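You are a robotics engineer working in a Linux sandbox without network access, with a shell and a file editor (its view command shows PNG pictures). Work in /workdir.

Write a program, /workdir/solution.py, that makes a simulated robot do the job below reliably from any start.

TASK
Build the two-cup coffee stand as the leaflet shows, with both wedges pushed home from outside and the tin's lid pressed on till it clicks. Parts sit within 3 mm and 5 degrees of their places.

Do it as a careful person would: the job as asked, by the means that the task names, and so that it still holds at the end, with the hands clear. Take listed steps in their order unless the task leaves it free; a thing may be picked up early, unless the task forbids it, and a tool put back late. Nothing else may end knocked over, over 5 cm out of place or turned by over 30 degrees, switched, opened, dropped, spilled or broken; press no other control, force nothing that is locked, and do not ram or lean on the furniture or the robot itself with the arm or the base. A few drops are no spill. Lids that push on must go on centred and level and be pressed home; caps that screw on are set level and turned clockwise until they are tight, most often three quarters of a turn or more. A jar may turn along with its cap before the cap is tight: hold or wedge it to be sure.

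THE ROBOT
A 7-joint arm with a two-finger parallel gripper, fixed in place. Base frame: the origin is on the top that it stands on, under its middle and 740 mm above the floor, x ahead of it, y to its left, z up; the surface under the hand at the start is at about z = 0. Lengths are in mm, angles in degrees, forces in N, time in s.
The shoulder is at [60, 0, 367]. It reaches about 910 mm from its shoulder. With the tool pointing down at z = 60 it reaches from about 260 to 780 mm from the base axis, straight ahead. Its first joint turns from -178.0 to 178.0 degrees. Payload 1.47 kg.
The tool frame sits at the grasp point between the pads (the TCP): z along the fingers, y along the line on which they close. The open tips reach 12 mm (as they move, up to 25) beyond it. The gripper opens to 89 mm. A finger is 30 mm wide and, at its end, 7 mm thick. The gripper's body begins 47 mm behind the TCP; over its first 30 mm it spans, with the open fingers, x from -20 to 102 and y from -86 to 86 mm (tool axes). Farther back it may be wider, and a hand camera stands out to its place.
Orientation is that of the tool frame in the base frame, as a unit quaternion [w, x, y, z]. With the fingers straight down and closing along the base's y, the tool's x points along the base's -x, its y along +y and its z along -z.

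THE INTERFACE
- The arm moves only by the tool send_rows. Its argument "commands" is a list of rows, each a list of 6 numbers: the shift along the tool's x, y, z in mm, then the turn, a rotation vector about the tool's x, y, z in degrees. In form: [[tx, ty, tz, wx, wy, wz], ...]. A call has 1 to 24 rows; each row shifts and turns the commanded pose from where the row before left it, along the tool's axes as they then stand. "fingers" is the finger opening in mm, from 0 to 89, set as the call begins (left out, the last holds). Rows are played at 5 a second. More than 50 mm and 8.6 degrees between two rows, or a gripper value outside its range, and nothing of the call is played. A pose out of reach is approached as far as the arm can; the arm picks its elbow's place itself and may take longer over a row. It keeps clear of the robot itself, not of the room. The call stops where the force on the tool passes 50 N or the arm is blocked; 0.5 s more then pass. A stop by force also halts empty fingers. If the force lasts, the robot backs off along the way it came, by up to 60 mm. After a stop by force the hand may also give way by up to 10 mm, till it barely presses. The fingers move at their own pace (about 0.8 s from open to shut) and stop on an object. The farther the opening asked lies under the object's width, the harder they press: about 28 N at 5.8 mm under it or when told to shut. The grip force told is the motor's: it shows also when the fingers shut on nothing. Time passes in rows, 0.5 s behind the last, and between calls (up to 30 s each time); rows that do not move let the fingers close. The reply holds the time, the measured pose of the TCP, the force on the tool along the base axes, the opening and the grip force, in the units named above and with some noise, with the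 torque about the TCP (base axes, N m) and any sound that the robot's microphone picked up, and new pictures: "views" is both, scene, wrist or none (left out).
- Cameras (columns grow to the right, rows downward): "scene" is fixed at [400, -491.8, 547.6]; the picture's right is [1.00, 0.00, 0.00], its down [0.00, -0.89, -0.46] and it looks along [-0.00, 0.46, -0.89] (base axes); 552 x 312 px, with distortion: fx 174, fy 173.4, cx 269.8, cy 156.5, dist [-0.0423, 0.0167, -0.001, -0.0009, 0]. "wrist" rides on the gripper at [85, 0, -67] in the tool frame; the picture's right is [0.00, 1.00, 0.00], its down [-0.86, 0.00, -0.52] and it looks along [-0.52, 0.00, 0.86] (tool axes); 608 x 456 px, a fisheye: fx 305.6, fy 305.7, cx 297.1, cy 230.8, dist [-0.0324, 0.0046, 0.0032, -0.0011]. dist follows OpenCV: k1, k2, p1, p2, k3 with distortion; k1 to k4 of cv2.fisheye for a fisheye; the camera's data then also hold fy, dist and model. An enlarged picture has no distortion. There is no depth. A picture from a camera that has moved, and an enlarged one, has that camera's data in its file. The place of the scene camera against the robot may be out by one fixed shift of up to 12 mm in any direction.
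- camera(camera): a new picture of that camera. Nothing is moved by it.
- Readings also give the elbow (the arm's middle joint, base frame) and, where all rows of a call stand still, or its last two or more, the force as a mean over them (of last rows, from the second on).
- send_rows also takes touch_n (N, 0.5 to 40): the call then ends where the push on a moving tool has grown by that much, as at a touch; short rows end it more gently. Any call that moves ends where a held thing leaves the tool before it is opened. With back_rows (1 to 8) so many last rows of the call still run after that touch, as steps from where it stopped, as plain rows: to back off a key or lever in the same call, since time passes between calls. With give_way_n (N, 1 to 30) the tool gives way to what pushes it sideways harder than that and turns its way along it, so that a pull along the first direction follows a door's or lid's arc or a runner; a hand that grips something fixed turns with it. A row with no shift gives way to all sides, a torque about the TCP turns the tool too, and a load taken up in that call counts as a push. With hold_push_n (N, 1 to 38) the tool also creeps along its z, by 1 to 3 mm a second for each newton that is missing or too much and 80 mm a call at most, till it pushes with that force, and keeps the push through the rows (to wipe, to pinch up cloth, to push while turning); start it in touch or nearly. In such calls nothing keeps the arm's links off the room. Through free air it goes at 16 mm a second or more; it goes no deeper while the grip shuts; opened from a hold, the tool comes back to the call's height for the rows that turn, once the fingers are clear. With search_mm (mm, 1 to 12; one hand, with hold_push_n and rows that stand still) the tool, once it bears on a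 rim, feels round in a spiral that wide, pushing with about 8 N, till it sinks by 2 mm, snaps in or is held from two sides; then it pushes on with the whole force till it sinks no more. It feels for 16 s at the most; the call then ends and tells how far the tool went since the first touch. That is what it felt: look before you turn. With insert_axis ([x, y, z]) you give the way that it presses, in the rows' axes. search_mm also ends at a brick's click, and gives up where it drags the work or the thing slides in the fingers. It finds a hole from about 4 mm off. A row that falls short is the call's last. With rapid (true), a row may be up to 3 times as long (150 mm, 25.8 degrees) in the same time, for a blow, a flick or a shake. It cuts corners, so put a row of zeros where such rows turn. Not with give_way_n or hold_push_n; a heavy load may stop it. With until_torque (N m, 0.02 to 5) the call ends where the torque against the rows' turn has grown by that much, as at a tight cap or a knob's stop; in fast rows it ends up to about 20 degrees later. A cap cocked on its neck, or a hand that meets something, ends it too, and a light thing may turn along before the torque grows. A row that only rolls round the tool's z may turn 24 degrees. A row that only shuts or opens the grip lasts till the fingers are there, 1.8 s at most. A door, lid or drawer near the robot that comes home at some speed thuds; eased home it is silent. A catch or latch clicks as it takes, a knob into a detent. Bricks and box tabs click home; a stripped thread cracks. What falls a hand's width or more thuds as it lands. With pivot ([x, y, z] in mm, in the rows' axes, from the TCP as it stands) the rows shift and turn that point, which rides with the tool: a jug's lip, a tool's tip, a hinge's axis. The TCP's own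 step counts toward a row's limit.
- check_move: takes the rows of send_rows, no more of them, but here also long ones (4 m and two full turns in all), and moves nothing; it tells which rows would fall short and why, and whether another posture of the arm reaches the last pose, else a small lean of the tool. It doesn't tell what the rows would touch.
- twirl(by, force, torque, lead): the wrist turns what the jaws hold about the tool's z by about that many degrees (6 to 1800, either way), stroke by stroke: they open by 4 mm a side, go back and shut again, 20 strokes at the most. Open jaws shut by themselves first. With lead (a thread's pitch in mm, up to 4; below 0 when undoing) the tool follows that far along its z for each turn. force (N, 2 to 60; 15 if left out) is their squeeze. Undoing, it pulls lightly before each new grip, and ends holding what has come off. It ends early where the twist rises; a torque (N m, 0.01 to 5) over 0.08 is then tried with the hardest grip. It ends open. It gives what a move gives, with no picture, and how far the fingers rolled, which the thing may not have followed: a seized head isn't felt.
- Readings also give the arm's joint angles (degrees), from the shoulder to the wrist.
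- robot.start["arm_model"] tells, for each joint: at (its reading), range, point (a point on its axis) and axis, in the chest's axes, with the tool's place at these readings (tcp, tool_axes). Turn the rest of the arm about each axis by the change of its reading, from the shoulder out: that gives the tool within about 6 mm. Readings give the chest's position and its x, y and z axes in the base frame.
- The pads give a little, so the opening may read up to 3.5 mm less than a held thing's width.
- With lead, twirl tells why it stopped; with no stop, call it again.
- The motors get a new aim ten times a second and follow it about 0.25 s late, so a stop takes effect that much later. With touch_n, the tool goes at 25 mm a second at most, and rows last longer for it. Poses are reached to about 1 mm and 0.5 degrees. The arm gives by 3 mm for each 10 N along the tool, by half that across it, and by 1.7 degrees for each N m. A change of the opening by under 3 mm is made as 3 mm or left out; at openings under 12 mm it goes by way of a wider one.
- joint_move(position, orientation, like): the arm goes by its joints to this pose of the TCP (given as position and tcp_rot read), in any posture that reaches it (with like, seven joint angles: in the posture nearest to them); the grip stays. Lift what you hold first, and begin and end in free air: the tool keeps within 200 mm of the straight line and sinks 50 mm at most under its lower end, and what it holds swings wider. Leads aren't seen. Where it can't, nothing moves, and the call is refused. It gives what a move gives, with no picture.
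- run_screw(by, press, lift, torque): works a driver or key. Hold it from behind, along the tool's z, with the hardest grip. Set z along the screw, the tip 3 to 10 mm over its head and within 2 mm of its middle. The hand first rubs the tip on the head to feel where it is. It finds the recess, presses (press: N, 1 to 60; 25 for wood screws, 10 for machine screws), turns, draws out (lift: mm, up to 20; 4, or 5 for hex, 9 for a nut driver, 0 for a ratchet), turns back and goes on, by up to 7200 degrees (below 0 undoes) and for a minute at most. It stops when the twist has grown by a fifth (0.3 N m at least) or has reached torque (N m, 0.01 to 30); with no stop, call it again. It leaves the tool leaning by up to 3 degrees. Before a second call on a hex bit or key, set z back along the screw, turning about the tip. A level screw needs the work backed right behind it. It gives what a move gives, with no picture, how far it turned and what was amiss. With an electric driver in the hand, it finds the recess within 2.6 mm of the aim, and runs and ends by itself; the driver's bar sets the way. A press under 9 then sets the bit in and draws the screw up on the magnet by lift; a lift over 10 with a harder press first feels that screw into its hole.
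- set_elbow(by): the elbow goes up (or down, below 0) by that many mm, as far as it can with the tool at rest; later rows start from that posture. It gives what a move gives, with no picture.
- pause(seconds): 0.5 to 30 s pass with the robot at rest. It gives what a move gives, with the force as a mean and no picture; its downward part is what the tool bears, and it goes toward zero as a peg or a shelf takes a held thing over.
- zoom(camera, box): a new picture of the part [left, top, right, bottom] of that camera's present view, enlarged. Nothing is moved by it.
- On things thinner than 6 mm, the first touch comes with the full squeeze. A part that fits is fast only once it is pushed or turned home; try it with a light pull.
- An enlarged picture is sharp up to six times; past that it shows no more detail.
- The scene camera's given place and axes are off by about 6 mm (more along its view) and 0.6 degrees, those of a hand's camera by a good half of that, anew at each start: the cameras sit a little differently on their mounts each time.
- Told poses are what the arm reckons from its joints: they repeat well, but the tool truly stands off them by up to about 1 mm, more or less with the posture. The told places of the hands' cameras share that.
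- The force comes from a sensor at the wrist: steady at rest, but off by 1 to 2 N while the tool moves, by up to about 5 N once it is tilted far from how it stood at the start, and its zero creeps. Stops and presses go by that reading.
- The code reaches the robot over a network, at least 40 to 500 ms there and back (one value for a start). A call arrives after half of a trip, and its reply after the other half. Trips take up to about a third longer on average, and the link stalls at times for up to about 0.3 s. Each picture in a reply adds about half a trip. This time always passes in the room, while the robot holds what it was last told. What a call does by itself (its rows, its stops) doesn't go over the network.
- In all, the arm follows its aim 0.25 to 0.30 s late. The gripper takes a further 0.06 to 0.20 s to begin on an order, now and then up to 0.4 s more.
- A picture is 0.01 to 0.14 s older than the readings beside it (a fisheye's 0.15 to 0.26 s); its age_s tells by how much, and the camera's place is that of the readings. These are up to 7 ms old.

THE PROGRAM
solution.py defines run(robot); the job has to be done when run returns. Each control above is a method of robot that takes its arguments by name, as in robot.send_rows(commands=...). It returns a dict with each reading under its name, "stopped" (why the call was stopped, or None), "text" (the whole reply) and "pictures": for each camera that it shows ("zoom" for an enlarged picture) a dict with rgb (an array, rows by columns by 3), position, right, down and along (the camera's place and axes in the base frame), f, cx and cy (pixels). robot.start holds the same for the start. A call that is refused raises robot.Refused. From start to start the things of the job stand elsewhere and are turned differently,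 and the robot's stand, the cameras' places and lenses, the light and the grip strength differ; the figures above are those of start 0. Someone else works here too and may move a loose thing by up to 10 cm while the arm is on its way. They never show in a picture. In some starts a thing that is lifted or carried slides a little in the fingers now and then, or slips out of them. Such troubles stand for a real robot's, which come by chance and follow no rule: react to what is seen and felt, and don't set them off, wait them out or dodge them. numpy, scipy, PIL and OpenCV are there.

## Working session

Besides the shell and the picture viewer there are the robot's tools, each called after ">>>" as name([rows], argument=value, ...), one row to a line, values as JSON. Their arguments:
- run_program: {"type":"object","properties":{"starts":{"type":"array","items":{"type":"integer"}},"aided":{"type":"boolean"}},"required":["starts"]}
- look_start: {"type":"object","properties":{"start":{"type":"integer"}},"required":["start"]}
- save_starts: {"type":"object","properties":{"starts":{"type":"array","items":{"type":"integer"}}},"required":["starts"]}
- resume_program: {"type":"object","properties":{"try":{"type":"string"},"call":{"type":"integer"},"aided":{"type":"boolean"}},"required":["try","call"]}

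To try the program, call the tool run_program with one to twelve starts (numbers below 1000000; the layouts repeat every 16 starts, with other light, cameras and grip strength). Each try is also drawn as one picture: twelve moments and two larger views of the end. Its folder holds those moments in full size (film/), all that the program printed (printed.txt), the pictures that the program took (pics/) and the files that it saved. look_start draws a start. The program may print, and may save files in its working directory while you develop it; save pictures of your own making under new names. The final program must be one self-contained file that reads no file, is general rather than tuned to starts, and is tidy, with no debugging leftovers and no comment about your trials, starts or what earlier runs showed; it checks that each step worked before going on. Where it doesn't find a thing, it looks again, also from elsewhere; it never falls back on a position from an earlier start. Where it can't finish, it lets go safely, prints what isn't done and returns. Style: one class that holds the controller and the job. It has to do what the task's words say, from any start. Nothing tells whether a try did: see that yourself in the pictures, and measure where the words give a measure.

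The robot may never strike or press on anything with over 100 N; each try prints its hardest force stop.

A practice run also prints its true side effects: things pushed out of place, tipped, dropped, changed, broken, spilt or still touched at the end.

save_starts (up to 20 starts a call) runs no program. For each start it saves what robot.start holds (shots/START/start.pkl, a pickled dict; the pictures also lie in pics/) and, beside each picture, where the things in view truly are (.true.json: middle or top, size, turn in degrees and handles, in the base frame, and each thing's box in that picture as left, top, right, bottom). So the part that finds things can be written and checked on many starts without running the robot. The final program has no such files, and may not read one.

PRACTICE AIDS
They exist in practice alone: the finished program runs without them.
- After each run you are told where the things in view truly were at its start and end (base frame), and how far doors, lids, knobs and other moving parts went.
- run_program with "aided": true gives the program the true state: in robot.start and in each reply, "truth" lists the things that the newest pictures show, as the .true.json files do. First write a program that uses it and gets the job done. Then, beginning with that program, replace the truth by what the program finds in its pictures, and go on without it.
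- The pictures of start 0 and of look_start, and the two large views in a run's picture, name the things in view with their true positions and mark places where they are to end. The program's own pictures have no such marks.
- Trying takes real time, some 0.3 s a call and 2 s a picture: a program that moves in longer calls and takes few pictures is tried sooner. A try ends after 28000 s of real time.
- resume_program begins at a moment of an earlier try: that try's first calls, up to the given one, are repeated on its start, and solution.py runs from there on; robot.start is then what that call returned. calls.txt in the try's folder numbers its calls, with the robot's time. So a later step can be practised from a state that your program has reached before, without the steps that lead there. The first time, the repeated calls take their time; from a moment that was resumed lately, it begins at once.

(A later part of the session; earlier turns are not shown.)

```bash
cd /workdir && cat src/dev.py src/dev_run.py src/z_run.py; cat offline.py off2.py tools.py ed.py st.py log.sh sheet.py; ls runs/032_start23 | head -30; ls shots | head -50
```

```text
import pickle, os, time, traceback, builtins
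LOG = open("log.txt", "w", buffering=1)
def print(*a, **k): builtins.print(*a, file=LOG)
np.set_printoptions(precision=2, suppress=True, linewidth=220)
NAMES = {"dish": "drip dish", "cup": "enamel cup", "upright": "stand upright", "wedge": "locking wedge", "collar": "brass collar",
         "sock": "flannel coffee sock", "rail": "name rail", "board": "stand top board", "crest": "painted crest", "scoop": "wooden coffee scoop"}


def six(T):
    return np.r_[T[:3, 3], Rotation.from_matrix(T[:3, :3]).as_euler("ZYX", degrees=True)]


class Spy:
    def __init__(s, robot):
        s.r = robot; s.start = robot.start; s.Refused = robot.Refused; s.n = RESUME[1] if RESUME else 0; s.truth = None

    def __getattr__(s, name):
        def call(**k):
            if WATCH and name == "send_rows": k["views"] = "scene"
            try: rep = getattr(s.r, name)(**k)
            except s.Refused as e:
                print("   REFUSED", name, str(e)[:150], np.round(k.get("position", 0)), np.round(k.get("like", 0))); raise
            finally: s.n += 1
            if rep.get("truth") and rep.get("pictures"): s.truth = rep["truth"]
            extra = {a: b for a, b in rep.items() if a not in ("stopped", "text", "t", "position", "tcp_rot", "force", "moment", "gripper_width", "finger_force", "joint angles", "elbow", "chest position", "chest axes", "pictures", "truth", "mean force", "joints allow a turn about the tool's z of")}
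            if name == "check_move":
                if "short" in rep["text"]: print("   check:", rep["text"][:250], list(rep))
            elif "position" in rep and (VERBOSE or rep["stopped"] or extra or "hold_push_n" in k):
                opts = {a: b for a, b in k.items() if a in ("touch_n", "hold_push_n", "search_mm", "fingers")}
                print(f"   #{s.n} t{rep['t']} {name[:5]} {opts} p{rep['position']} F{rep['force']} w{rep['gripper_width']}/{rep['finger_force']} q{np.round(rep['joint angles']).astype(int).tolist()}", (rep["stopped"] or "")[:75], {a: b for a, b in extra.items() if not a.startswith("stopped")} or "")
            if WATCH and name == "send_rows": print("      watch", rep["t"], rep["position"], [(t["centre"], t["tilt"]) for t in rep["truth"] if WATCH in t["name"]])
            return rep
        return call


class Dev(CoffeeStand):
    count = 0

    def snap(self, *a, **k):
        v = super().snap(*a, **k)
        self.count += 1; v.number = self.count
        if SAVE:
            d = dict(vars(v)); d.pop("log"); d.pop("colours", 0); d["lens"] = {a: b for a, b in v.lens.items() if a != "rgb"}
            d["rgb"] = cv2.imencode(".jpg", v.rgb[..., ::-1], [cv2.IMWRITE_JPEG_QUALITY, 97, cv2.IMWRITE_JPEG_SAMPLING_FACTOR, cv2.IMWRITE_JPEG_SAMPLING_FACTOR_444])[1]
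            d["things"] = [(t.kind, t.T, t.place) for t in self.things]; d["held"] = bool(self.held); d["truth"] = self.robot.truth
            pickle.dump(d, open(f"v{self.count:03d}.pkl", "wb"))
        return v

    def true(self, part, T):
        """error of the bbox centre against the nearest true thing of that kind"""
        name = NAMES.get(part.kind, part.kind)
        L = [t for t in self.robot.truth or [] if t["name"].endswith(name) or t["name"].split()[-1] == part.kind]
        if not L: return ""
        c = apply(T, part.shape.middle); t = min(L, key=lambda t: norm(t["centre"] - c))
        return f" TRUE{(t['centre'] - c).round(1)} y{'' if part.kind in ROUND else round(wrap(t['yaw'] + (0 if part.kind == 'wedge' else 90) - yaw_of(T)))} t{t['tilt']}/{tilt_of(T):.0f}"

    def draw(self, part, view, was, T, ok, share, **extra):
        if SAVE:
            im = np.ascontiguousarray((255 * (view.rgb / 255.) ** 0.7).astype(np.uint8)[..., ::-1])
            P = outline(part.shape, T, view, self.blockers(part, view))[0]
            for uv in project(view.lens, view.camera, apply(T, P)):
                cv2.circle(im, tuple(int(x * 16) for x in uv), 14, (0, 255, 0) if ok else (255, 0, 255), -1, cv2.LINE_AA, 4)
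            cv2.putText(im, f"v{view.number} {part.kind} {share:.2f}", (5, 22), 0, 0.7, (0, 255, 255), 2)
            cv2.imwrite(f"f{view.number:03d}{part.kind}.jpg", im)
            pickle.dump(dict(kind=part.kind, was=was, T=T, index=[t is part for t in self.things].index(True), **extra), open(f"f{view.number:03d}{part.kind}.pkl", "wb"))

    def measure(self, part, view, *a, **k):
        was = part.T
        ok = super().measure(part, view, *a, **k)
        T = self.last_fit.T
        print(f" v{view.number} {part.kind} {'ok' if ok else 'MISS'} {self.last_fit.share:.2f} at {six(T).round(1)} d {untwist(inv(was) @ T).round(1)}{self.true(part, T)}")
        self.draw(part, view, was, T, ok, self.last_fit.share, a=a, k=k)
        return ok

    def measure_held(self):
        r = super().measure_held(); L, part = self.last_fit, self.held.part
        print(f" v{L.view.number} held {part.kind} {L.first:.2f} {r:.2f} at {six(L.T).round(1)} d {untwist(inv(L.pads) @ L.T @ inv(L.expected) @ L.pads).round(1)}{self.true(part, L.T)}")
        self.draw(part, L.view, L.expected, L.T, True, r, grip=self.held.grip)
        return r

    def choose_grip(self, part, *a, **k):
        g = super().choose_grip(part, *a, **k)
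        print(f" grip {part.kind} #{g.number} lean {g.lean} yaw {wrap(yaw_of(part.T @ g.T) + 180):.0f} spin {g.spin} room {self.grip_room(g, part.T @ g.T, self.others(part)):.1f}")
        return g

    def free_spot(self, part, *a):
        t = time.process_time(); T = super().free_spot(part, *a); print(" spot", six(T), round(time.process_time() - t, 1)); return T

    def calibrate(self):
        was = six(self.base.T); ok = super().calibrate(); print(" cal", self.camera_error, six(self.base.T), round(self.last_fit.share, 2), "from", was); return ok

    def press(self, *a, **k):
        if self.held: print("  before press", six(inv(a[1]) @ self.held.part.T))
        r = super().press(*a, **k)
        
        if self.held: print("  after press", six(inv(a[1]) @ self.held.part.T))
        return r

    def checkpoint(self, name):
        state = {a: b for a, b in vars(self).items() if a not in ("robot", "reply", "fisheye")}
        shapes = [t.shape for t in self.things]
        for t in self.things: t.shape = None
        pickle.dump(state, open(f"state{self.robot.n}.pkl", "wb"))
        for t, s in zip(self.things, shapes): t.shape = s
        print(f"== {name}: call {self.robot.n} t {self.reply['t']} cpu {time.process_time():.0f}")

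    def find_again(self, part):
        print("FIND AGAIN", part.kind, six(part.T)); super().find_again(part); print("FOUND", six(part.T))

    def report(self, part, off):
        print("  SEATED", part.kind, off, "nominal", untwist(inv(self.base.T @ part.place) @ part.T)[:3], [x for x in self.sounds if x])

    def squeeze_home(self, *a):
        global VERBOSE
        was, VERBOSE = VERBOSE, 1
        try: super().squeeze_home(*a)
        finally: VERBOSE = was

    def recover(self, part, trouble):
        print("TROUBLE", self.robot.n, self.reply["t"], trouble, "|", self.reply["text"][:300].replace("\n", " "))
        builtins.print("trouble", self.robot.n, str(trouble)[:70])
        super().recover(part, trouble)

    def build(self):
        if RESUME:
            vars(self).update(pickle.loads(STATE))
            for t in self.things: t.shape = SHAPES[t.kind]
        else:
            self.survey(); self.next = 0
            for t in self.things[1:]: print("  thing", t.kind, np.r_[apply(t.T, t.shape.middle), yaw_of(t.T)].round(1))
        todo = [(k, p) for k, p in STEPS[:2]] + [("clear", None)] + STEPS[2:]
        while self.next < min(len(todo), STOP):
            kind, place = todo[self.next]
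            self.fingers(self.width)
            self.checkpoint(f"{self.next} {kind}")
            if kind == "clear": self.clear_wedges()
            else: self.install(kind, place)
            self.next += 1
        self.fingers(self.width)
        self.checkpoint("end")


def run(robot):
    spy = Spy(robot)
    if RESUME:
        spy.start = dict(robot.start, pictures={"wrist": dict(LENS, rgb=np.zeros((456, 608, 3), np.uint8))})
    d = Dev(spy)
    try: d.build()
    except Exception as e:
        print(traceback.format_exc()); builtins.print("FAILED at", getattr(d, "next", None), spy.n, repr(e)[:150])


def run(robot):
    CoffeeStand(robot).build()
import sys,time,glob,json,pickle,os
src=''.join(open(f'/workdir/src/{f}').read() for f in ('a_geometry.py','b_vision.py','b2_colour.py','c_class.py','d_job.py'))
open('/workdir/tmp/core.py','w').write(src); sys.path.insert(0,'/workdir/tmp')
from core import *
import tools
np.set_printoptions(precision=2,suppress=True,linewidth=200)
def six(T): return np.r_[T[:3, 3], Rotation.from_matrix(T[:3, :3]).as_euler("ZYX", degrees=True)]
def layout(s):
    c=CoffeeStand(Record(start=tools.load(s))); L=100*(s==5); F={}
    for f in glob.glob(f'/workdir/shots/{s}/pics/*.true.json'):
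        for t in json.load(open(f))['things']: F[(t['name'],tuple(t['centre']))]=t
    c.base=c.thing('base',pose(315,-250+L,BASE_TOP)); c.things.append(c.base)
    for t in F.values():
        kind=[k for k in SHAPES if t["name"].split()[-1]==k]
        if not kind or kind[0]=='base': continue
        kind=kind[0]; T=pose(*t["centre"][:2],0,t["yaw"]+(0 if kind=="wedge" else 90))@pose(*(-SHAPES[kind].middle*[1,1,0]))
        T[2,3]={"scoop":5,"upright":22.5,"rail":12,"crest":24.5,"sock":110}.get(kind,0)
        c.things.append(c.thing(kind,T,T[2,3]==0))
    c.things+=[c.thing("parts rack",pose(375,95+L,12)),c.thing("sock rack",pose(460,-585+L,110))]
    c.map_table(); return c
def simulate(c,verbose=True):
    out=[]
    def take(part,to_place):
        for _ in range(3):
            try:
                g=c.choose_grip(part,set(),to_place)
                if g.spin is None:
                    room=c.grip_room(g,part.T@g.T,c.others(part)); t=time.time()
                    part.T=c.free_spot(part,g); out.append(f'{part.kind}[#{g.number} l{g.lean} r{room:.0f}->{part.T[0,3]:.0f},{part.T[1,3]:.0f} {time.time()-t:.0f}s]')
                    if not to_place: return
                else:
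                    room=c.grip_room(g,part.T@g.T,c.others(part))
                    if g.lean or room<8 or (g.number and part.kind not in ROUND): out.append(f'{part.kind}(#{g.number} l{g.lean} r{room:.0f})')
                    part.T=c.base.T@part.place; return
            except RuntimeError as e:
                out.append(f'!!{e} {part.T[:2,3].round()}')
                if to_place: part.T=c.base.T@part.place
                return
    for n,(kind,place) in enumerate(STEPS):
        if n==2:
            for w in [t for t in c.things if t.kind=='wedge']: take(w,False)
        parts=[t for t in c.things if t.kind==kind and t.place is None]
        if not parts: c.things.append(c.thing(kind,c.base.T@place)); c.things[-1].place=place; continue
        part=min(parts,key=lambda t:norm((t.T-c.base.T@place)[:2,3])); part.place=place; take(part,True)
    return ' '.join(out)
if __name__=='__main__':
    for s in range(16):
        t=time.time(); print(s,simulate(layout(s)),f'{time.time()-t:.0f}s',flush=True)
from offline import *
def loadview(run, n, err=np.zeros(6)):
    d = tools.pk(f'{run}/v{n:03d}.pkl'); rgb = np.ascontiguousarray(cv2.imdecode(d['rgb'], 1)[..., ::-1])
    v = Record(**d); v.rgb = rgb; v.lens = dict(d['lens'], rgb=rgb); v.log = np.log(rgb.astype(np.float32) + 25)
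    v.saved_camera = v.camera; v.camera = v.told @ twist(err); return v
def overlay(c, part, T, view, col=(0,255,0), im=None):
    if im is None: im = np.ascontiguousarray(tools.gam(view.rgb))
    P = outline(part.shape, T, view, c.blockers(part, view))[0]
    for uv in project(view.lens, view.camera, apply(T, P)):
        cv2.circle(im, tuple(int(x * 16) for x in uv), 11, col, -1, cv2.LINE_AA, 4)
    return im
import pickle, json, numpy as np, cv2
def load(s): return pickle.load(open(f'/workdir/shots/{s}/start.pkl','rb'))
def truth(s):
    return json.load(open(f'/workdir/shots/{s}/pics/000_wrist.true.json'))['things']
def montage(ims, cols, path, scale=1.0):
    ims=[cv2.resize(i,None,fx=scale,fy=scale,interpolation=cv2.INTER_AREA if scale<1 else cv2.INTER_CUBIC) if scale!=1 else i for i in ims]
    h=max(i.shape[0] for i in ims); w=max(i.shape[1] for i in ims)
    rows=(len(ims)+cols-1)//cols
    out=np.zeros((rows*h,cols*w,3),np.uint8)
    for k,i in enumerate(ims):
        if i.ndim==2: i=np.dstack([i]*3)
        out[(k//cols)*h:(k//cols)*h+i.shape[0],(k%cols)*w:(k%cols)*w+i.shape[1]]=i
    cv2.imwrite(path,out[...,::-1])
def pk(path): return pickle.load(open(path,'rb'))
def proj(p,P):
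    P=np.asarray(P,float)-p['position']
    x,y,z=P@p['right'],P@p['down'],P@p['along']
    if p.get('model')=='fisheye':
        r=np.hypot(x,y)+1e-9; th=np.arctan2(r,z); k=p['dist']
        td=th*(1+k[0]*th**2+k[1]*th**4+k[2]*th**6+k[3]*th**8)
        return np.stack([p['f']*td*x/r+p['cx'],p['fy']*td*y/r+p['cy']],-1)
    x=x/z;y=y/z
    if p.get('model')=='radial':
        k=p['dist']; r2=x*x+y*y; g=1+k[0]*r2+k[1]*r2**2+k[4]*r2**3
        x,y=x*g+2*k[2]*x*y+k[3]*(r2+2*x*x),y*g+k[2]*(r2+2*y*y)+2*k[3]*x*y
    return np.stack([p['f']*x+p['cx'],p.get('fy',p['f'])*y+p['cy']],-1)
def ray(p,uv):
    uv=np.asarray(uv,float)
    x=(uv[...,0]-p['cx'])/p['f']; y=(uv[...,1]-p['cy'])/p.get('fy',p['f'])
    if p.get('model')=='fisheye':
        td=np.hypot(x,y)+1e-9; th=td.copy(); k=p['dist']
        for _ in range(10): th=td/(1+k[0]*th**2+k[1]*th**4+k[2]*th**6+k[3]*th**8)
        x,y,z=x/td*np.sin(th),y/td*np.sin(th),np.cos(th)
    else: z=np.ones_like(x)
    d=x[...,None]*p['right']+y[...,None]*p['down']+z[...,None]*p['along']
    return d/np.linalg.norm(d,axis=-1,keepdims=True)
def hit(p,uv,z):
    d=ray(p,uv); return p['position']+d*((z-p['position'][2])/d[...,2])[...,None]
def plane(p,o,u,v,w,h,res):
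    a,b=np.meshgrid(np.arange(int(w/res))*res,np.arange(int(h/res))*res)
    P=np.array(o,float)+a[...,None]*np.array(u,float)+b[...,None]*np.array(v,float)
    m=proj(p,P).astype(np.float32)
    ok=(m[...,0]>=1)&(m[...,1]>=1)&(m[...,0]<p['rgb'].shape[1]-2)&(m[...,1]<p['rgb'].shape[0]-2)
    return cv2.remap(p['rgb'],m[...,0],m[...,1],cv2.INTER_CUBIC),ok
def stitch(ps,o,u,v,w,h,res):
    out=None
    for p in ps:
        im,ok=plane(p,o,u,v,w,h,res)
        if out is None: out=im*0
        out[ok]=im[ok]
    return out
def save(path,im): cv2.imwrite(path,im[...,::-1] if im.ndim==3 else im)
def grid(im,x0,y0,res,step=10,sx=1,sy=1,lab=2):
    im=im.copy(); ov=im.copy()
    for k in range(-100,100):
        u=int(round((k*step-x0)*sx/res)); v=int(round((k*step-y0)*sy/res))
        if 0<=u<im.shape[1]: cv2.line(ov,(u,0),(u,im.shape[0]),(0,255,255),1)
        if 0<=v<im.shape[0]: cv2.line(ov,(0,v),(im.shape[1],v),(0,255,255),1)
    im=cv2.addWeighted(im,0.8,ov,0.2,0)
    for k in range(-100,100,lab):
        u=int(round((k*step-x0)*sx/res)); v=int(round((k*step-y0)*sy/res))
        if 0<=u<im.shape[1]: cv2.putText(im,str(k*step),(u-12,12),0,0.4,(255,255,0),1)
        if 0<=v<im.shape[0]: cv2.putText(im,str(k*step),(0,v+4),0,0.4,(255,255,0),1)
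    return im
def gam(a,g=0.7): return np.clip((a/255.)**g*255,0,255).astype(np.uint8)
def sub(path, old, new, count=1):
    path='/workdir/src/'+path
    s=open(path).read(); assert s.count(old)>=1, (path, old); open(path,'w').write(s.replace(old,new) if count==0 else s.replace(old,new,count))
def cut(path, start, end, new):
    path='/workdir/src/'+path
    s=open(path).read(); i=s.index(start); j=s.index(end,i) if end else len(s); open(path,'w').write(s[:i]+new+s[j:])
A,B,B2,C,D='a_geometry.py','b_vision.py','b2_colour.py','c_class.py','d_job.py'
import re,glob,sys,numpy as np
run=int(sys.argv[1])
for f in sorted(glob.glob(f'runs/{run:03d}_start*/log.txt')):
    s=f.split('_start')[1].split('/')[0]
    for l in open(f):
        m=re.match(r' v(\d+) held (\w+) (\S+) (\S+) at \[(.*?)\] d \[(.*?)\]( TRUE\[(.*?)\] y(\S*) t(\S+))?',l)
        if m:
            d=np.array(m[6].split(),float); e=np.array(m[8].split(),float) if m[7] else np.zeros(3)
            if np.abs(d).max()>2.2 or np.abs(e).max()>2.2 and m[2]!='sock' or float(m[4])<.55: print(s,'v'+m[1],m[2],m[3],m[4],'d',*d[[0,1,5]],'err',*e,m[9] or '',m[10] or '')
        if 'left the tool' in l or 'TROUBLE' in l and 'slipped' in l: print(s,l[:150].strip())
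#!/bin/bash
# log.sh RUN START [width]
cut -c1-${3:-200} /workdir/runs/$(printf %03d $1)_start$2/log.txt | sed 's/stopped in row \([0-9]*\): the force on the tool changed by as much as was asked; th\?/TOUCH\1/'
import sys,glob,cv2
from tools import montage
r,st=sys.argv[1].split(':'); d=f'runs/{int(r):03d}_start{st}'; fs=[]
for a in sys.argv[2].split(','):
    if a[0].isdigit():
        lo,hi=(a.split('-')+[a])[:2]
        for n in range(int(lo),int(hi)+1): fs+=sorted(glob.glob(f'{d}/f{n:03d}*.jpg'))
    else: fs+=sorted(glob.glob(f'{d}/f*{a}.jpg'))
montage([cv2.imread(f)[...,::-1] for f in fs],int(sys.argv[3]) if len(sys.argv)>3 else 4,'tmp/a.png',float(sys.argv[4]) if len(sys.argv)>4 else 0.7)
calls.txt
f017full parts rack.jpg
f017full parts rack.pkl
f018full sock rack.jpg
f018full sock rack.pkl
f019board.jpg
f019board.pkl
f020lid.jpg
f020lid.pkl
f021tin.jpg
f021tin.pkl
f022cup.jpg
f022cup.pkl
f023cup.jpg
f023cup.pkl
f024dish.jpg
f024dish.pkl
f025dish.jpg
f025dish.pkl
f026collar.jpg
f026collar.pkl
f027collar.jpg
f027collar.pkl
f028wedge.jpg
f028wedge.pkl
f029wedge.jpg
f029wedge.pkl
f030dish.jpg
f030dish.pkl
f031dish.jpg
0
1
10
11
12
13
14
15
2
3
4
5
6
7
8
9
```

View /workdir/start0/pics/000_scene.png

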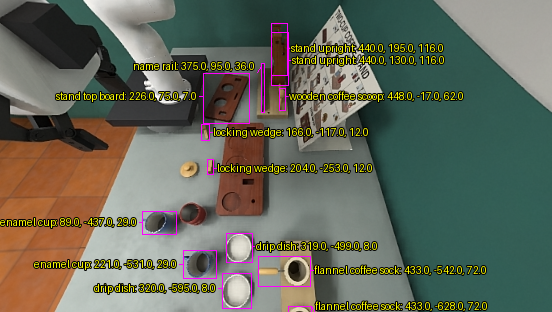

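```bash
cd /workdir && ls runs/032_start16 | grep -v '^[fv][0-9]' | head -40; ls pics | head; cat runs/032_start16/printed.txt | head -60; du -sh runs; nproc; free -g
```

```text
calls.txt
film.png
log.txt
printed.txt
solution.py
state104.pkl
state134.pkl
state181.pkl
state211.pkl
state241.pkl
state271.pkl
state301.pkl
state330.pkl
state365.pkl
state399.pkl
state427.pkl
state473.pkl
state519.pkl
state566.pkl
state595.pkl
state624.pkl
state677.pkl
state711.pkl
state740.pkl
state75.pkl
1.1G	runs
2
               total        used        free      shared  buff/cache   available
Mem:               3           0           3           0           0           3
Swap:              0           0           0
```

```bash
cd /workdir && ./log.sh 32 16 170 | head -150
```

```text
 cal [-0.81  1.44 -1.66 -0.05 -0.35 -0.3 ] [ 315.45 -250.29   27.8    -0.19    0.      0.  ] 0.87 from [ 316.47 -257.23   27.8     0.2     0.      0.  ]
 v17 full parts rack ok 0.97 at [375.5  95.3  12.   -0.2   0.   -0. ] d [-1.6  6.8  0.  -0.   0.  -0.1]
 v18 full sock rack ok 0.76 at [ 460.1 -585.7  110.    -0.2   -0.     0. ] d [-1.9  0.9  0.   0.  -0.   0.1]
 v19 board ok 0.91 at [226.7  75.7   0.  -13.3  -0.   -0. ] d [-2.1 -1.6  0.  -0.  -0.  -0.7] TRUE[-0.7 -0.7 -0. ] y0 t0/0
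 v20 lid ok 0.88 at [ 133.2 -265.6    0.     3.6    0.     0. ] d [-1.   0.2  0.   0.   0.   0.1]
 v21 tin ok 1.00 at [ 188.8 -415.8    0.     1.5    0.     0. ] d [-1.2 -0.8  0.   0.   0.   0. ]
 v22 cup ok 0.87 at [ 231.8 -535.     0.   -15.7   -0.     0. ] d [-0.2 -0.7  0.   0.  -0.  -1.2] TRUE[-0.7  1.2 -0. ] y-1 t0/0
 v23 cup ok 0.94 at [ 100.6 -439.1    0.    -9.    -0.     0. ] d [ 0.7 -0.6  0.   0.  -0.  -4.4] TRUE[-1.2  0.5 -0. ] y1 t0/0
 v24 dish ok 0.92 at [ 321.8 -595.5    0.    -3.2   -0.    -0. ] d [-2.8 -3.   0.  -0.  -0.  -0. ] TRUE[-1.8  0.5  0.5] y t0/0
 v25 dish ok 0.88 at [ 317.5 -499.4    0.    -0.9    0.    -0. ] d [-5.8 -1.1  0.  -0.   0.   0. ] TRUE[1.5 0.4 0.5] y t0/0
 v26 collar ok 0.99 at [ 359.4 -718.2    0.     1.9   -0.    -0. ] d [ 1.  -2.8  0.  -0.  -0.   0.1] TRUE[-0.4  0.2  0.5] y t0/0
 v27 collar ok 0.94 at [ 174.  -677.2    0.     3.1    0.    -0. ] d [-3.8 -1.6  0.  -0.   0.   0. ] TRUE[0.  0.2 0.5] y t0/0
 v28 wedge ok 0.91 at [ 205.5 -262.7   -0.    96.8   -0.    -0. ] d [-0.7  1.9 -0.  -0.  -0.   3.4] TRUE[-0.3 -0.4  0.1] y0 t0/0
 v29 wedge ok 0.90 at [ 162.7 -106.3   -0.   -71.2   -0.    -0. ] d [-0.4 -1.5 -0.  -0.  -0.  -6.4] TRUE[ 0.  -1.1  0.1] y0 t0/0
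  thing base [ 315.4 -250.3   15.3   -0.2]
  thing parts rack [415.5  95.2  11.   -0.2]
  thing rail [375.5  95.3  36.   -0.2]
  thing scoop [448.3 -16.9  62.3  -0.2]
  thing crest [445.4  55.1  42.   -0.2]
  thing upright [440.6 130.1 116.   -0.2]
  thing upright [440.8 195.1 116.   -0.2]
  thing sock rack [ 460.1 -585.7   55.    -0.2]
  thing sock [ 433.5 -628.6  117.5   -0.2]
  thing sock [ 433.7 -542.6  117.5   -0.2]
  thing board [226.7  75.7   7.  -13.3]
  thing lid [ 133.2 -265.6   14.     3.6]
  thing tin [ 188.8 -415.8   31.     1.5]
  thing cup [ 221.7 -532.2   29.   -15.7]
  thing cup [  90.2 -437.5   29.    -9. ]
  thing dish [ 321.8 -595.5    7.5   -3.2]
  thing dish [ 317.5 -499.4    7.5   -0.9]
  thing collar [ 359.4 -718.2   10.5    1.9]
  thing collar [ 174.  -677.2   10.5    3.1]
  thing wedge [ 204.3 -252.6   11.9   96.8]
  thing wedge [ 166.  -115.9   11.9  -71.2]
== 0 dish: call 75 t 114.6 cpu 36
 grip dish #22 lean 0 yaw -31 spin 120 room 10.7
 v30 dish ok 0.69 at [ 319.  -499.1    0.    -0.9    0.    -0. ] d [ 1.5  0.3  0.  -0.   0.   0. ] TRUE[-0.   0.1  0.5] y t0/0
 v31 dish ok 0.53 at [ 318.9 -499.     0.    -0.9    0.    -0. ] d [-0.1  0.2  0.  -0.   0.  -0. ] TRUE[ 0.1 -0.   0.5] y t0/0
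 v32 held dish 0.86 0.86 at [ 297.2 -170.    73.9  119.5   -0.3   -0.2] d [ 0.1 -0.7 -0.  -0.   0.   0.3] TRUE[-0.2  1.  -0.4] y t0/0
 v33 base ok 0.83 at [ 314.8 -250.4   27.8   -0.2   -0.     0. ] d [-0.7 -0.1  0.   0.  -0.  -0. ]
   #97 t146.7 send_ {'touch_n': 4} p[297.6, -169.5, 50.4] F[0.0, -0.8, 0.3] w69.9/27.8 q[-34, 15, -1, 163, 2, 1, 54] stopped in row 5: the force on the tool changed by as
  before press [-0.26 -0.38 -0.07 -0.23  0.07  0.12]
   #98 t147.9 send_ {'touch_n': 4} p[297.7, -169.4, 50.4] F[-0.1, -0.6, 0.4] w69.9/27.6 q[-34, 15, -1, 163, 2, 1, 54] stopped in row 3: the force on the tool changed by a
  after press [-0.22 -0.51 -0.07 -0.23  0.07  0.12]
 v34 dish ok 0.97 at [ 297.4 -170.2   24.7  119.8   -0.2   -0.1] d [-0.  -0.4  0.2 -0.1 -0.2  0. ] TRUE[-0.4  0.2 -0.2] y t0/0
  SEATED dish [-0.01 -0.38  0.21 -0.13 -0.16  0.02] nominal [0.34 0.19 0.21] []
== 1 dish: call 104 t 154.6 cpu 37
 grip dish #7 lean 0 yaw 102 spin 0 room 10.3
 v35 dish ok 0.68 at [ 319.9 -595.8    0.    -3.2    0.    -0. ] d [-1.8 -0.4  0.  -0.   0.   0.1] TRUE[0.1 0.8 0.5] y t0/0
 v36 dish ok 0.53 at [ 319.7 -595.7    0.    -3.2    0.    -0. ] d [-0.3  0.1  0.  -0.  -0.  -0. ] TRUE[0.3 0.7 0.5] y t0/0
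 v37 held dish 0.84 0.84 at [ 296.6 -260.2   73.3   -0.4    0.1    0.3] d [ 0.1 -0.6  0.   0.   0.   0.2] TRUE[ 0.4  0.2 -0.8] y t0/0
 v38 base ok 0.82 at [ 315.3 -251.    27.8   -0.2   -0.     0. ] d [ 0.5 -0.6  0.   0.  -0.   0. ]
   #127 t186.4 send_ {'touch_n': 4} p[296.9, -261.0, 50.5] F[-0.3, -0.2, 0.2] w68.4/27.3 q[-47, 20, 0, 152, 0, 8, 28] stopped in row 5: the force on the tool changed by a
  before press [-0.27 -0.58 -0.23 -0.03  0.08 -0.2 ]
   #128 t187.6 send_ {'touch_n': 4} p[297.3, -261.3, 50.5] F[0.0, -0.1, 0.2] w68.4/27.1 q[-47, 20, 0, 152, 0, 8, 28] stopped in row 3: the force on the tool changed by as
  after press [ 0.16 -0.84 -0.23 -0.03  0.01 -0.1 ]
 v39 dish ok 0.96 at [ 297.4 -261.7   24.9   -0.1    0.     0.3] d [ 0.1 -0.7  0.4  0.3  0.   0.1] TRUE[-0.4  0.7 -0.4] y t0/0
  SEATED dish [ 0.12 -0.74  0.4   0.33  0.05  0.11] nominal [ 0.12 -0.74  0.4 ] []
== 2 clear: call 134 t 194.5 cpu 38
 grip wedge #0 lean 0 yaw -173 spin None room 21.3
 v40 wedge ok 0.99 at [ 205.9 -263.     0.    96.8   -0.     0. ] d [-0.3 -0.3  0.   0.  -0.  -0. ] TRUE[-0.7 -0.2  0.1] y0 t0/0
 v41 wedge ok 0.96 at [ 205.6 -263.     0.    96.7   -0.     0. ] d [ 0.   0.2  0.   0.  -0.  -0.1] TRUE[-0.4 -0.2  0.1] y0 t0/0
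 spot [ 120.   -560.      0.     96.66    0.      0.  ] 0.2
 v42 held wedge 0.77 0.77 at [ 120.  -559.7   84.8   96.6    0.1   -0. ] d [ 0.3  0.3  0.  -0.   0.1 -0. ] TRUE[0.1 0.5 0.3] y-1 t0/0
   #153 t224.1 send_ {'touch_n': 3} p[120.5, -568.2, 40.0] F[0.0, -0.5, 0.1] w16.0/28.7 q[-83, 46, -1, 102, 2, 32, -92] stopped in row 7: the force on the tool changed by
 grip wedge #24 lean 30 yaw -161 spin None room 6.8
 v43 wedge ok 0.96 at [ 163.5 -107.2   -0.   -71.2    0.    -0. ] d [ 1.1  0.5 -0.   0.   0.  -0.1] TRUE[-0.7 -0.2  0.1] y0 t0/0
 v44 wedge ok 0.98 at [ 163.3 -107.4    0.   -71.1    0.     0. ] d [ 0.2 -0.2  0.   0.   0.   0.1] TRUE[-0.6  0.1  0.1] y0 t0/0
 spot [ 320.   -500.      0.    -41.07    0.      0.  ] 0.1
 v45 held wedge 0.99 0.99 at [ 347.9 -468.    73.9  -41.1    0.1   -0.2] d [-0.1 -0.1 -0.1  0.  -0.1 -0. ] TRUE[-0.6 -0.3 -0.8] y0 t0/0
   #176 t258.2 send_ {'touch_n': 3} p[322.4, -485.9, 40.6] F[0.3, -1.4, 0.1] w16.0/28.0 q[-47, 44, -8, 109, -51, 31, -56] stopped in row 6: the force on the tool changed 
== 3 cup: call 181 t 264.8 cpu 40
 grip cup #0 lean 0 yaw -9 spin 0 room 25.0
 v46 cup ok 0.73 at [ 100.1 -438.5    0.    -8.2   -0.     0. ] d [-0.5  0.5  0.   0.  -0.   0.9] TRUE[-0.8  0.  -0. ] y0 t0/0
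 v47 cup ok 0.75 at [ 100.1 -438.7   -0.    -8.1    0.     0. ] d [ 0.  -0.1 -0.   0.   0.   0.1] TRUE[-0.8  0.2  0. ] y0 t0/0
 v48 held cup 0.70 0.77 at [ 297.6 -171.7   84.9   -0.4   -1.3    0. ] d [ 0.1 -0.3  0.   0.   0.1  1.5] TRUE[-0.5 -0.4  0.4] y0 t0/1
 v49 dish ok 0.96 at [ 296.9 -169.5   24.7  119.8   -0.2   -0.1] d [ 0.8  0.1 -0.   0.  -0.   0. ] TRUE[ 0.1 -0.5 -0.2] y t0/0
   #204 t300.3 send_ {'touch_n': 4} p[297.3, -170.0, 80.5] F[0.1, 0.2, 0.6] w56.0/27.4 q[-37, 6, 1, 164, -5, 11, 149] stopped in row 10: the force on the tool changed by 
  before press [ 0.71 -0.5   0.41 -0.11 -0.21 -0.02]
   #205 t301.5 send_ {'touch_n': 4} p[297.4, -170.1, 80.5] F[0.3, -0.1, 0.1] w56.0/26.7 q[-37, 6, 1, 164, -5, 11, 149] stopped in row 3: the force on the tool changed by 
  after press [ 0.92 -0.6   0.41 -0.11 -0.33 -0.02]
 v50 cup ok 0.88 at [ 297.4 -169.5   28.1   -0.    -0.4    0.4] d [ 0.5 -0.   0.3  0.4 -0.4  0.2] TRUE[-0.8 -0.3 -0. ] y0 t0/1
  SEATED cup [ 0.46 -0.    0.28  0.4  -0.35  0.16] nominal [-0.18  1.41  0.48] []
== 4 cup: call 211 t 308.5 cpu 41
 grip cup #0 lean 0 yaw -16 spin 0 room 25.0
 v51 cup ok 0.71 at [ 231.9 -534.4    0.   -16.4   -0.     0. ] d [-0.1  0.7  0.   0.  -0.  -0.7] TRUE[-0.8  0.4 -0. ] y-1 t0/0
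 v52 cup ok 0.75 at [ 232.  -534.4    0.   -16.7   -0.     0. ] d [ 0.1 -0.   0.   0.  -0.  -0.3] TRUE[-1.   0.4 -0. ] y0 t0/0
 v53 held cup 0.72 0.80 at [ 298.3 -260.2   85.4   -0.2   -1.5   -0. ] d [ 0.1 -0.5 -0.  -0.   0.   1.5] TRUE[-1.1  0.2 -0.1] y0 t0/1
 v54 dish ok 0.96 at [ 296.7 -261.2   24.9   -0.1    0.     0.3] d [-0.7  0.5 -0.   0.  -0.  -0. ] TRUE[ 0.3  0.3 -0.4] y t0/0
   #234 t339.8 send_ {'touch_n': 4} p[297.9, -261.9, 81.3] F[0.2, 0.0, 0.1] w56.0/28.1 q[-46, 13, -1, 152, -3, 16, 135] stopped in row 10: the force on the tool changed b
  before press [ 0.26 -0.67  0.82  0.06  0.01 -0.01]
   #235 t341.2 send_ {'touch_n': 4} p[298.0, -262.0, 81.1] F[0.2, -0.1, -0.1] w56.0/28.3 q[-46, 13, -2, 152, -3, 16, 135] stopped in row 4: the force on the tool changed 
  after press [ 0.25 -0.77  0.62  0.06  0.12 -0.02]
 v55 cup ok 0.91 at [ 296.  -261.8   28.9   -0.3    0.3   -0.2] d [-0.7 -0.6  0.9 -0.2  0.3 -0.1] TRUE[ 0.3 -0.3 -1. ] y0 t0/0
  SEATED cup [-0.67 -0.62  0.93 -0.18  0.25 -0.05] nominal [-1.25 -0.92  1.33] []
== 5 tin: call 241 t 348.0 cpu 43
 grip tin #4 lean 0 yaw 62 spin 30 room 16.7
 v56 tin ok 0.92 at [ 188.6 -415.3    0.     1.5   -0.     0. ] d [-0.2  0.5  0.   0.  -0.  -0.1]
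 v57 tin ok 0.66 at [ 188.4 -415.     0.     1.4   -0.     0. ] d [-0.1  0.4  0.   0.   0.  -0. ]
 v58 held tin 0.85 0.85 at [ 290.7 -376.6   72.6   29.7   -0.1    0.3] d [ 0.1 -0.5 -0.1 -0.   0.   0.2]
 v59 base ok 0.95 at [ 315.5 -250.7   27.8   -0.2   -0.     0. ] d [ 0.3  0.2  0.   0.  -0.  -0. ]
   #264 t378.8 send_ {'touch_n': 4} p[291.2, -377.5, 75.2] F[-0.1, 0.2, 0.2] w53.2/27.8 q[-58, 24, 0, 134, 0, 22, 32] stopped in row 8: the force on the tool changed by a
  before press [-0.37 -0.68  0.58  0.05  0.14 -0.17]
   #265 t380.3 send_ {'touch_n': 8} p[291.2, -377.5, 75.2] F[-0.3, 0.5, 0.5] w53.2/27.8 q[-58, 24, 0, 134, 0, 22, 32] stopped in row 4: the force on the tool changed by a
  after press [-0.37 -0.68  0.58  0.05  0.14 -0.17]
 v60 tin ok 0.97 at [ 290.8 -377.8   20.9   29.6    0.     0.2] d [-0.8 -0.8  1.1  0.2  0.  -0.2]
  SEATED tin [-0.75 -0.85  1.12  0.21  0.03 -0.21] nominal [-0.23 -1.11  1.12] []
== 6 scoop: call 271 t 387.2 cpu 44
 grip scoop #0 lean 0 yaw 90 spin 0 room 25.0
 v61 scoop ok 0.80 at [445.3 -17.1   5.   -0.8  -0.   -0. ] d [ 0.1 -0.2  0.  -0.  -0.  -0.7] TRUE[-0.4  0.1 -0.3] y1 t0/0
 v62 scoop ok 0.90 at [445.2 -17.2   5.   -1.   -0.   -0. ] d [-0.1 -0.1  0.  -0.  -0.  -0.1] TRUE[-0.3  0.2 -0.3] y1 t0/0
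 v63 held scoop 0.63 0.80 at [ 356.  -376.2   74.7   -0.1   -0.1    1.2] d [ 1.1 -1.1  0.5  0.2 -0.   1.1] TRUE[-1.   0.4 -1. ] y0 t0/1
 v64 base ok 0.88 at [ 315.6 -250.8   27.8   -0.2   -0.     0. ] d [ 0.1 -0.   0.   0.   0.  -0. ]
  before press [-0.51  0.21  0.49  0.08  0.02 -0.12]
   #295 t423.7 send_ {'touch_n': 6} p[357.3, -374.7, 118.5] F[-0.3, -0.2, 0.4] w16.7/27.6 q[-49, 22, -3, 128, 0, 30, 39] stopped in row 4: the force on the tool changed b
  after press [-0.36  0.26  0.49  0.08 -0.06 -0.2 ]
 v65 scoop ok 0.90 at [ 354.7 -378.1    9.9   -0.2   -0.2   -1. ] d [-0.4 -1.2  0.1 -1.  -0.2 -0. ] TRUE[-0.6  1.1 -1.2] y0 t0/1
  SEATED scoop [-0.41 -1.17  0.1  -1.   -0.22 -0.01] nominal [-0.41 -1.17  0.1 ] []
== 7 lid: call 301 t 430.6 cpu 45
 grip lid #3 lean 0 yaw 49 spin 90 room 25.0
 v66 lid ok 0.90 at [ 132.8 -266.3    0.     3.6   -0.     0. ] d [-0.4 -0.7  0.   0.  -0.  -0. ]
 v67 lid ok 0.74 at [ 132.5 -265.7    0.     3.6   -0.     0. ] d [-0.3  0.6  0.  -0.   0.  -0. ]
 v68 held lid 0.96 0.96 at [ 290.9 -377.   127.2   89.8    0.     0.2] d [ 0.1 -0.3 -0.2 -0.   0.   0. ]
 v69 tin ok 0.93 at [ 291.4 -377.9   20.9   29.6    0.     0.2] d [ 0.4 -0.4  0.  -0.   0.   0. ]
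   #323 t459.5 send_ {'touch_n': 4} p[291.7, -378.2, 114.9] F[0.3, -0.6, 0.2] w19.6/28.0 q[-57, 18, -1, 134, 0, 28, -14] stopped in row 6: the force on the tool changed b
  before press [-0.05  0.19  0.71  0.14 -0.02  0.16]
   #324 t462.2 send_ {'touch_n': 38} p[292.4, -378.6, 112.8] F[0.2, 0.4, 0.9] w19.6/27.7 q[-57, 18, -1, 134, 1, 28, -14] stopped in row 10: the force on the tool changed 
  after press [-0.31 -0.56 -1.39  0.14 -0.23  0.07]
 v70 lid ok 0.87 at [ 291.9 -378.1   77.    89.8   -0.1    0. ] d [ 0.  -0.4  0.1  0.  -0.1 -0. ]
  SEATED lid [ 0.02 -0.37  0.08  0.02 -0.12 -0.  ] nominal [ 0.75 -1.39  1.2 ] ['snap']
== 8 upright: call 330 t 469.2 cpu 46
 grip upright #0 lean 0 yaw 180 spin 0 room 23.7
 v71 upright ok 0.92 at [440.7 129.6  22.5   0.1   0.    0. ] d [ 0.1 -0.5 -0.   0.   0.   0.3] TRUE[-0.7  0.4  0. ] y0 t0/0
 v72 upright ok 0.85 at [440.2 130.   22.5   0.1   0.    0. ] d [-0.6  0.4  0.   0.  -0.   0. ] TRUE[-0.2 -0.  -0. ] y0 t0/0
 v73 held upright 0.69 0.69 at [ 223.3 -319.8   88.9   -0.4    0.2   -0. ] d [-0.1  0.2 -0.1  0.2 -0.   0.2] TRUE[ 0.3  0.7 -0.4] y0 t0/0
 v74 base ok 0.93 at [ 315.8 -250.6   27.8   -0.2   -0.     0. ] d [ 0.1  0.2  0.  -0.   0.   0. ]
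  before press [ 1.78 -0.44 -0.9  -0.21 -0.17  0.08]
   #359 t514.0 send_ {'touch_n': 10} p[330.6, -316.6, 223.1] F[-0.1, 0.3, 0.4] w18.1/27.7 q[-50, -1, 1, 137, 0, 44, -50] stopped in row 6: the force on the tool changed b
  after press [ 1.59 -0.45 -0.62 -0.21 -0.05  0.2 ]
 v75 upright ok 0.90 at [ 334.7 -314.6   27.1   -0.4    1.     0.2] d [-2.8  1.  -0.7  0.2  1.  -0.2] TRUE[ 0.8 -0.1 -0.6] y0 t0/1
  SEATED upright [-2.84  1.04 -0.67  0.15  0.95 -0.17] nominal [-2.84  1.04 -0.67] []
== 9 upright: call 365 t 520.9 cpu 47
 grip upright #0 lean 0 yaw 180 spin 0 room 25.0
 v76 upright ok 0.86 at [440.3 194.4  22.5   0.3   0.    0. ] d [-0.5 -0.7 -0.   0.   0.   0.4] TRUE[-0.3  0.6  0. ] y0 t0/0
 v77 upright ok 0.85 at [440.3 194.9  22.5   0.3   0.    0. ] d [ 0.   0.4 -0.   0.   0.   0.1] TRUE[-0.3  0.1  0. ] y0 t0/0
 v78 held upright 0.85 0.85 at [ 183.6 -239.6   89.3   -0.2    0.     0.2] d [-0.   0.1 -0.1  0.2 -0.   0. ] TRUE[-0.6 -0.1 -0.8] y0 t0/0
 v79 base ok 1.00 at [ 315.4 -250.2   27.8   -0.2   -0.     0. ] d [-0.3  0.3  0.  -0.   0.  -0. ]
  before press [ 1.65 -0.32 -1.48 -0.14 -0.21 -0.04]
   #393 t565.4 send_ {'touch_n': 10} p[330.6, -115.8, 222.4] F[-0.4, 0.0, 0.7] w18.1/28.3 q[-21, -26, -2, 160, -1, 46, -22] stopped in row 5: the force on the tool change
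```

```bash
cd /workdir && grep -h -A2 "TROUBLE.*slipped" runs/02[5-9]*/log.txt runs/032*/log.txt /dev/null | cut -c1-260 | head -70; ls -d runs/02[5-9]* runs/032* | wc -l
```

```text
TROUBLE 607 846.4 the crest slipped out of the fingers | t: 846.4 position: [349.7, -224.6, 276.4] tcp_rot: [-0.131, 0.696, -0.695, -0.125] force: [0.4, -0.2, 0.7] moment: [0.01, 0.07, 0.0] gripper_width: 0.0 finger_force: 20.8 joint angles: [-36.9, -4.8, -9.3
Trying again, since the crest slipped out of the fingers.
FIND AGAIN crest [ 349.97 -215.96  224.25    0.1    -0.37    0.19]
--
TROUBLE 178 287.3 the dish slipped out of the fingers | t: 287.3 position: [293.4, -574.0, 98.5] tcp_rot: [0.001, -0.513, 0.858, -0.001] force: [-0.4, 0.3, 0.3] moment: [-0.04, -0.06, 0.0] gripper_width: 44.9 finger_force: 2.1 joint angles: [-66.2, 45.9, -2.0,
Trying again, since the dish slipped out of the fingers.
FIND AGAIN dish [ 293.32 -574.21   71.6     1.63   -0.1     0.06]
--
TROUBLE 196 316.0 the dish slipped out of the fingers | t: 316.0 position: [295.4, -576.6, 98.2] tcp_rot: [-0.002, -0.506, 0.863, -0.002] force: [0.0, 0.1, 0.3] moment: [-0.03, 0.0, -0.01] gripper_width: 17.2 finger_force: 2.8 joint angles: [-66.1, 46.4, -2.0,
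Trying again, since the dish slipped out of the fingers.
FIND AGAIN dish [ 295.31 -576.9    71.8     0.74   -0.01   -0.26]
--
TROUBLE 113 182.5 the dish slipped out of the fingers | t: 182.5 position: [278.1, -477.5, 83.7] tcp_rot: [0.0, -0.511, 0.86, 0.0] force: [0.1, 0.1, -0.3] moment: [-0.02, 0.0, 0.02] gripper_width: 0.0 finger_force: 22.8 joint angles: [-63.4, 33.4, -2.0, 115.4,
Trying again, since the dish slipped out of the fingers.
FIND AGAIN dish [ 278.25 -477.03   56.8     1.23    0.11    0.2 ]
--
TROUBLE 210 323.7 the cup slipped out of the fingers | t: 323.7 position: [181.7, -379.4, 208.4] tcp_rot: [0.0, 0.994, 0.113, -0.001] force: [-0.1, -0.4, -0.3] moment: [0.05, -0.03, 0.0] gripper_width: 12.8 finger_force: 2.5 joint angles: [-69.3, -2.6, -2.8, 1
Trying again, since the cup slipped out of the fingers.
FIND AGAIN cup [ 181.55 -379.43  155.8    12.92   -0.     -0.  ]
--
TROUBLE 111 166.1 the dish slipped out of the fingers | t: 166.1 position: [321.1, -629.6, 98.9] tcp_rot: [0.0, 0.327, 0.945, -0.001] force: [0.0, -0.4, 0.0] moment: [0.06, 0.01, -0.01] gripper_width: 5.1 finger_force: 2.5 joint angles: [-65.5, 59.1, -3.3, 64.
Trying again, since the dish slipped out of the fingers.
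FIND AGAIN dish [ 321.68 -630.16   71.8     6.74   -0.     -0.26]
--
TROUBLE 679 1108.1 the collar slipped out of the fingers | t: 1108.1 position: [260.7, -579.9, 271.4] tcp_rot: [-0.001, -0.514, 0.858, -0.001] force: [-0.2, -0.3, -0.4] moment: [0.06, -0.04, -0.01] gripper_width: 17.9 finger_force: 2.1 joint angles: [-67.7, 30
Trying again, since the collar slipped out of the fingers.
FIND AGAIN collar [ 260.37 -580.36  236.1     2.05    0.2    -0.11]
--
TROUBLE 735 1197.0 the collar slipped out of the fingers | t: 1197.0 position: [207.4, -586.4, 71.8] tcp_rot: [-0.112, -0.511, 0.85, -0.067] force: [0.0, -0.8, 0.2] moment: [0.08, -0.03, 0.0] gripper_width: 11.2 finger_force: 2.2 joint angles: [-69.2, 42.6, -5
Trying again, since the collar slipped out of the fingers.
FIND AGAIN collar [ 204.36 -591.76   38.58    1.87   -0.04    0.08]
--
TROUBLE 725 964.8 the collar slipped out of the fingers | t: 964.8 position: [267.1, -553.6, 116.1] tcp_rot: [-0.102, -0.593, 0.795, -0.078] force: [-0.1, 0.6, 1.5] moment: [-0.02, -0.01, 0.01] gripper_width: 0.0 finger_force: 21.6 joint angles: [-64.3, 34.5, 
Trying again, since the collar slipped out of the fingers.
FIND AGAIN collar [ 265.61 -558.73   83.19   -1.68   -0.1     0.08]
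--
TROUBLE 149 247.5 the wedge slipped out of the fingers | t: 247.5 position: [291.7, -558.8, 121.8] tcp_rot: [0.125, -0.696, 0.696, 0.124] force: [-0.6, 0.1, 0.2] moment: [-0.01, -0.09, -0.03] gripper_width: 0.0 finger_force: 19.7 joint angles: [-68.7, 58.0, -2
Trying again, since the wedge slipped out of the fingers.
FIND AGAIN wedge [ 299.81 -549.66   80.04   -0.24   -0.1     0.14]
--
TROUBLE 626 979.4 the upright slipped out of the fingers | t: 979.4 position: [431.5, 194.6, 305.3] tcp_rot: [-0.002, 1.0, 0.002, 0.0] force: [-0.3, 0.0, 0.5] moment: [-0.03, -0.04, 0.0] gripper_width: 0.0 finger_force: 22.3 joint angles: [25.6, -8.1, 1.9, 129
Trying again, since the upright slipped out of the fingers.
FIND AGAIN upright [441.08 195.03 109.64   0.25  -0.23   0.11]
39
```

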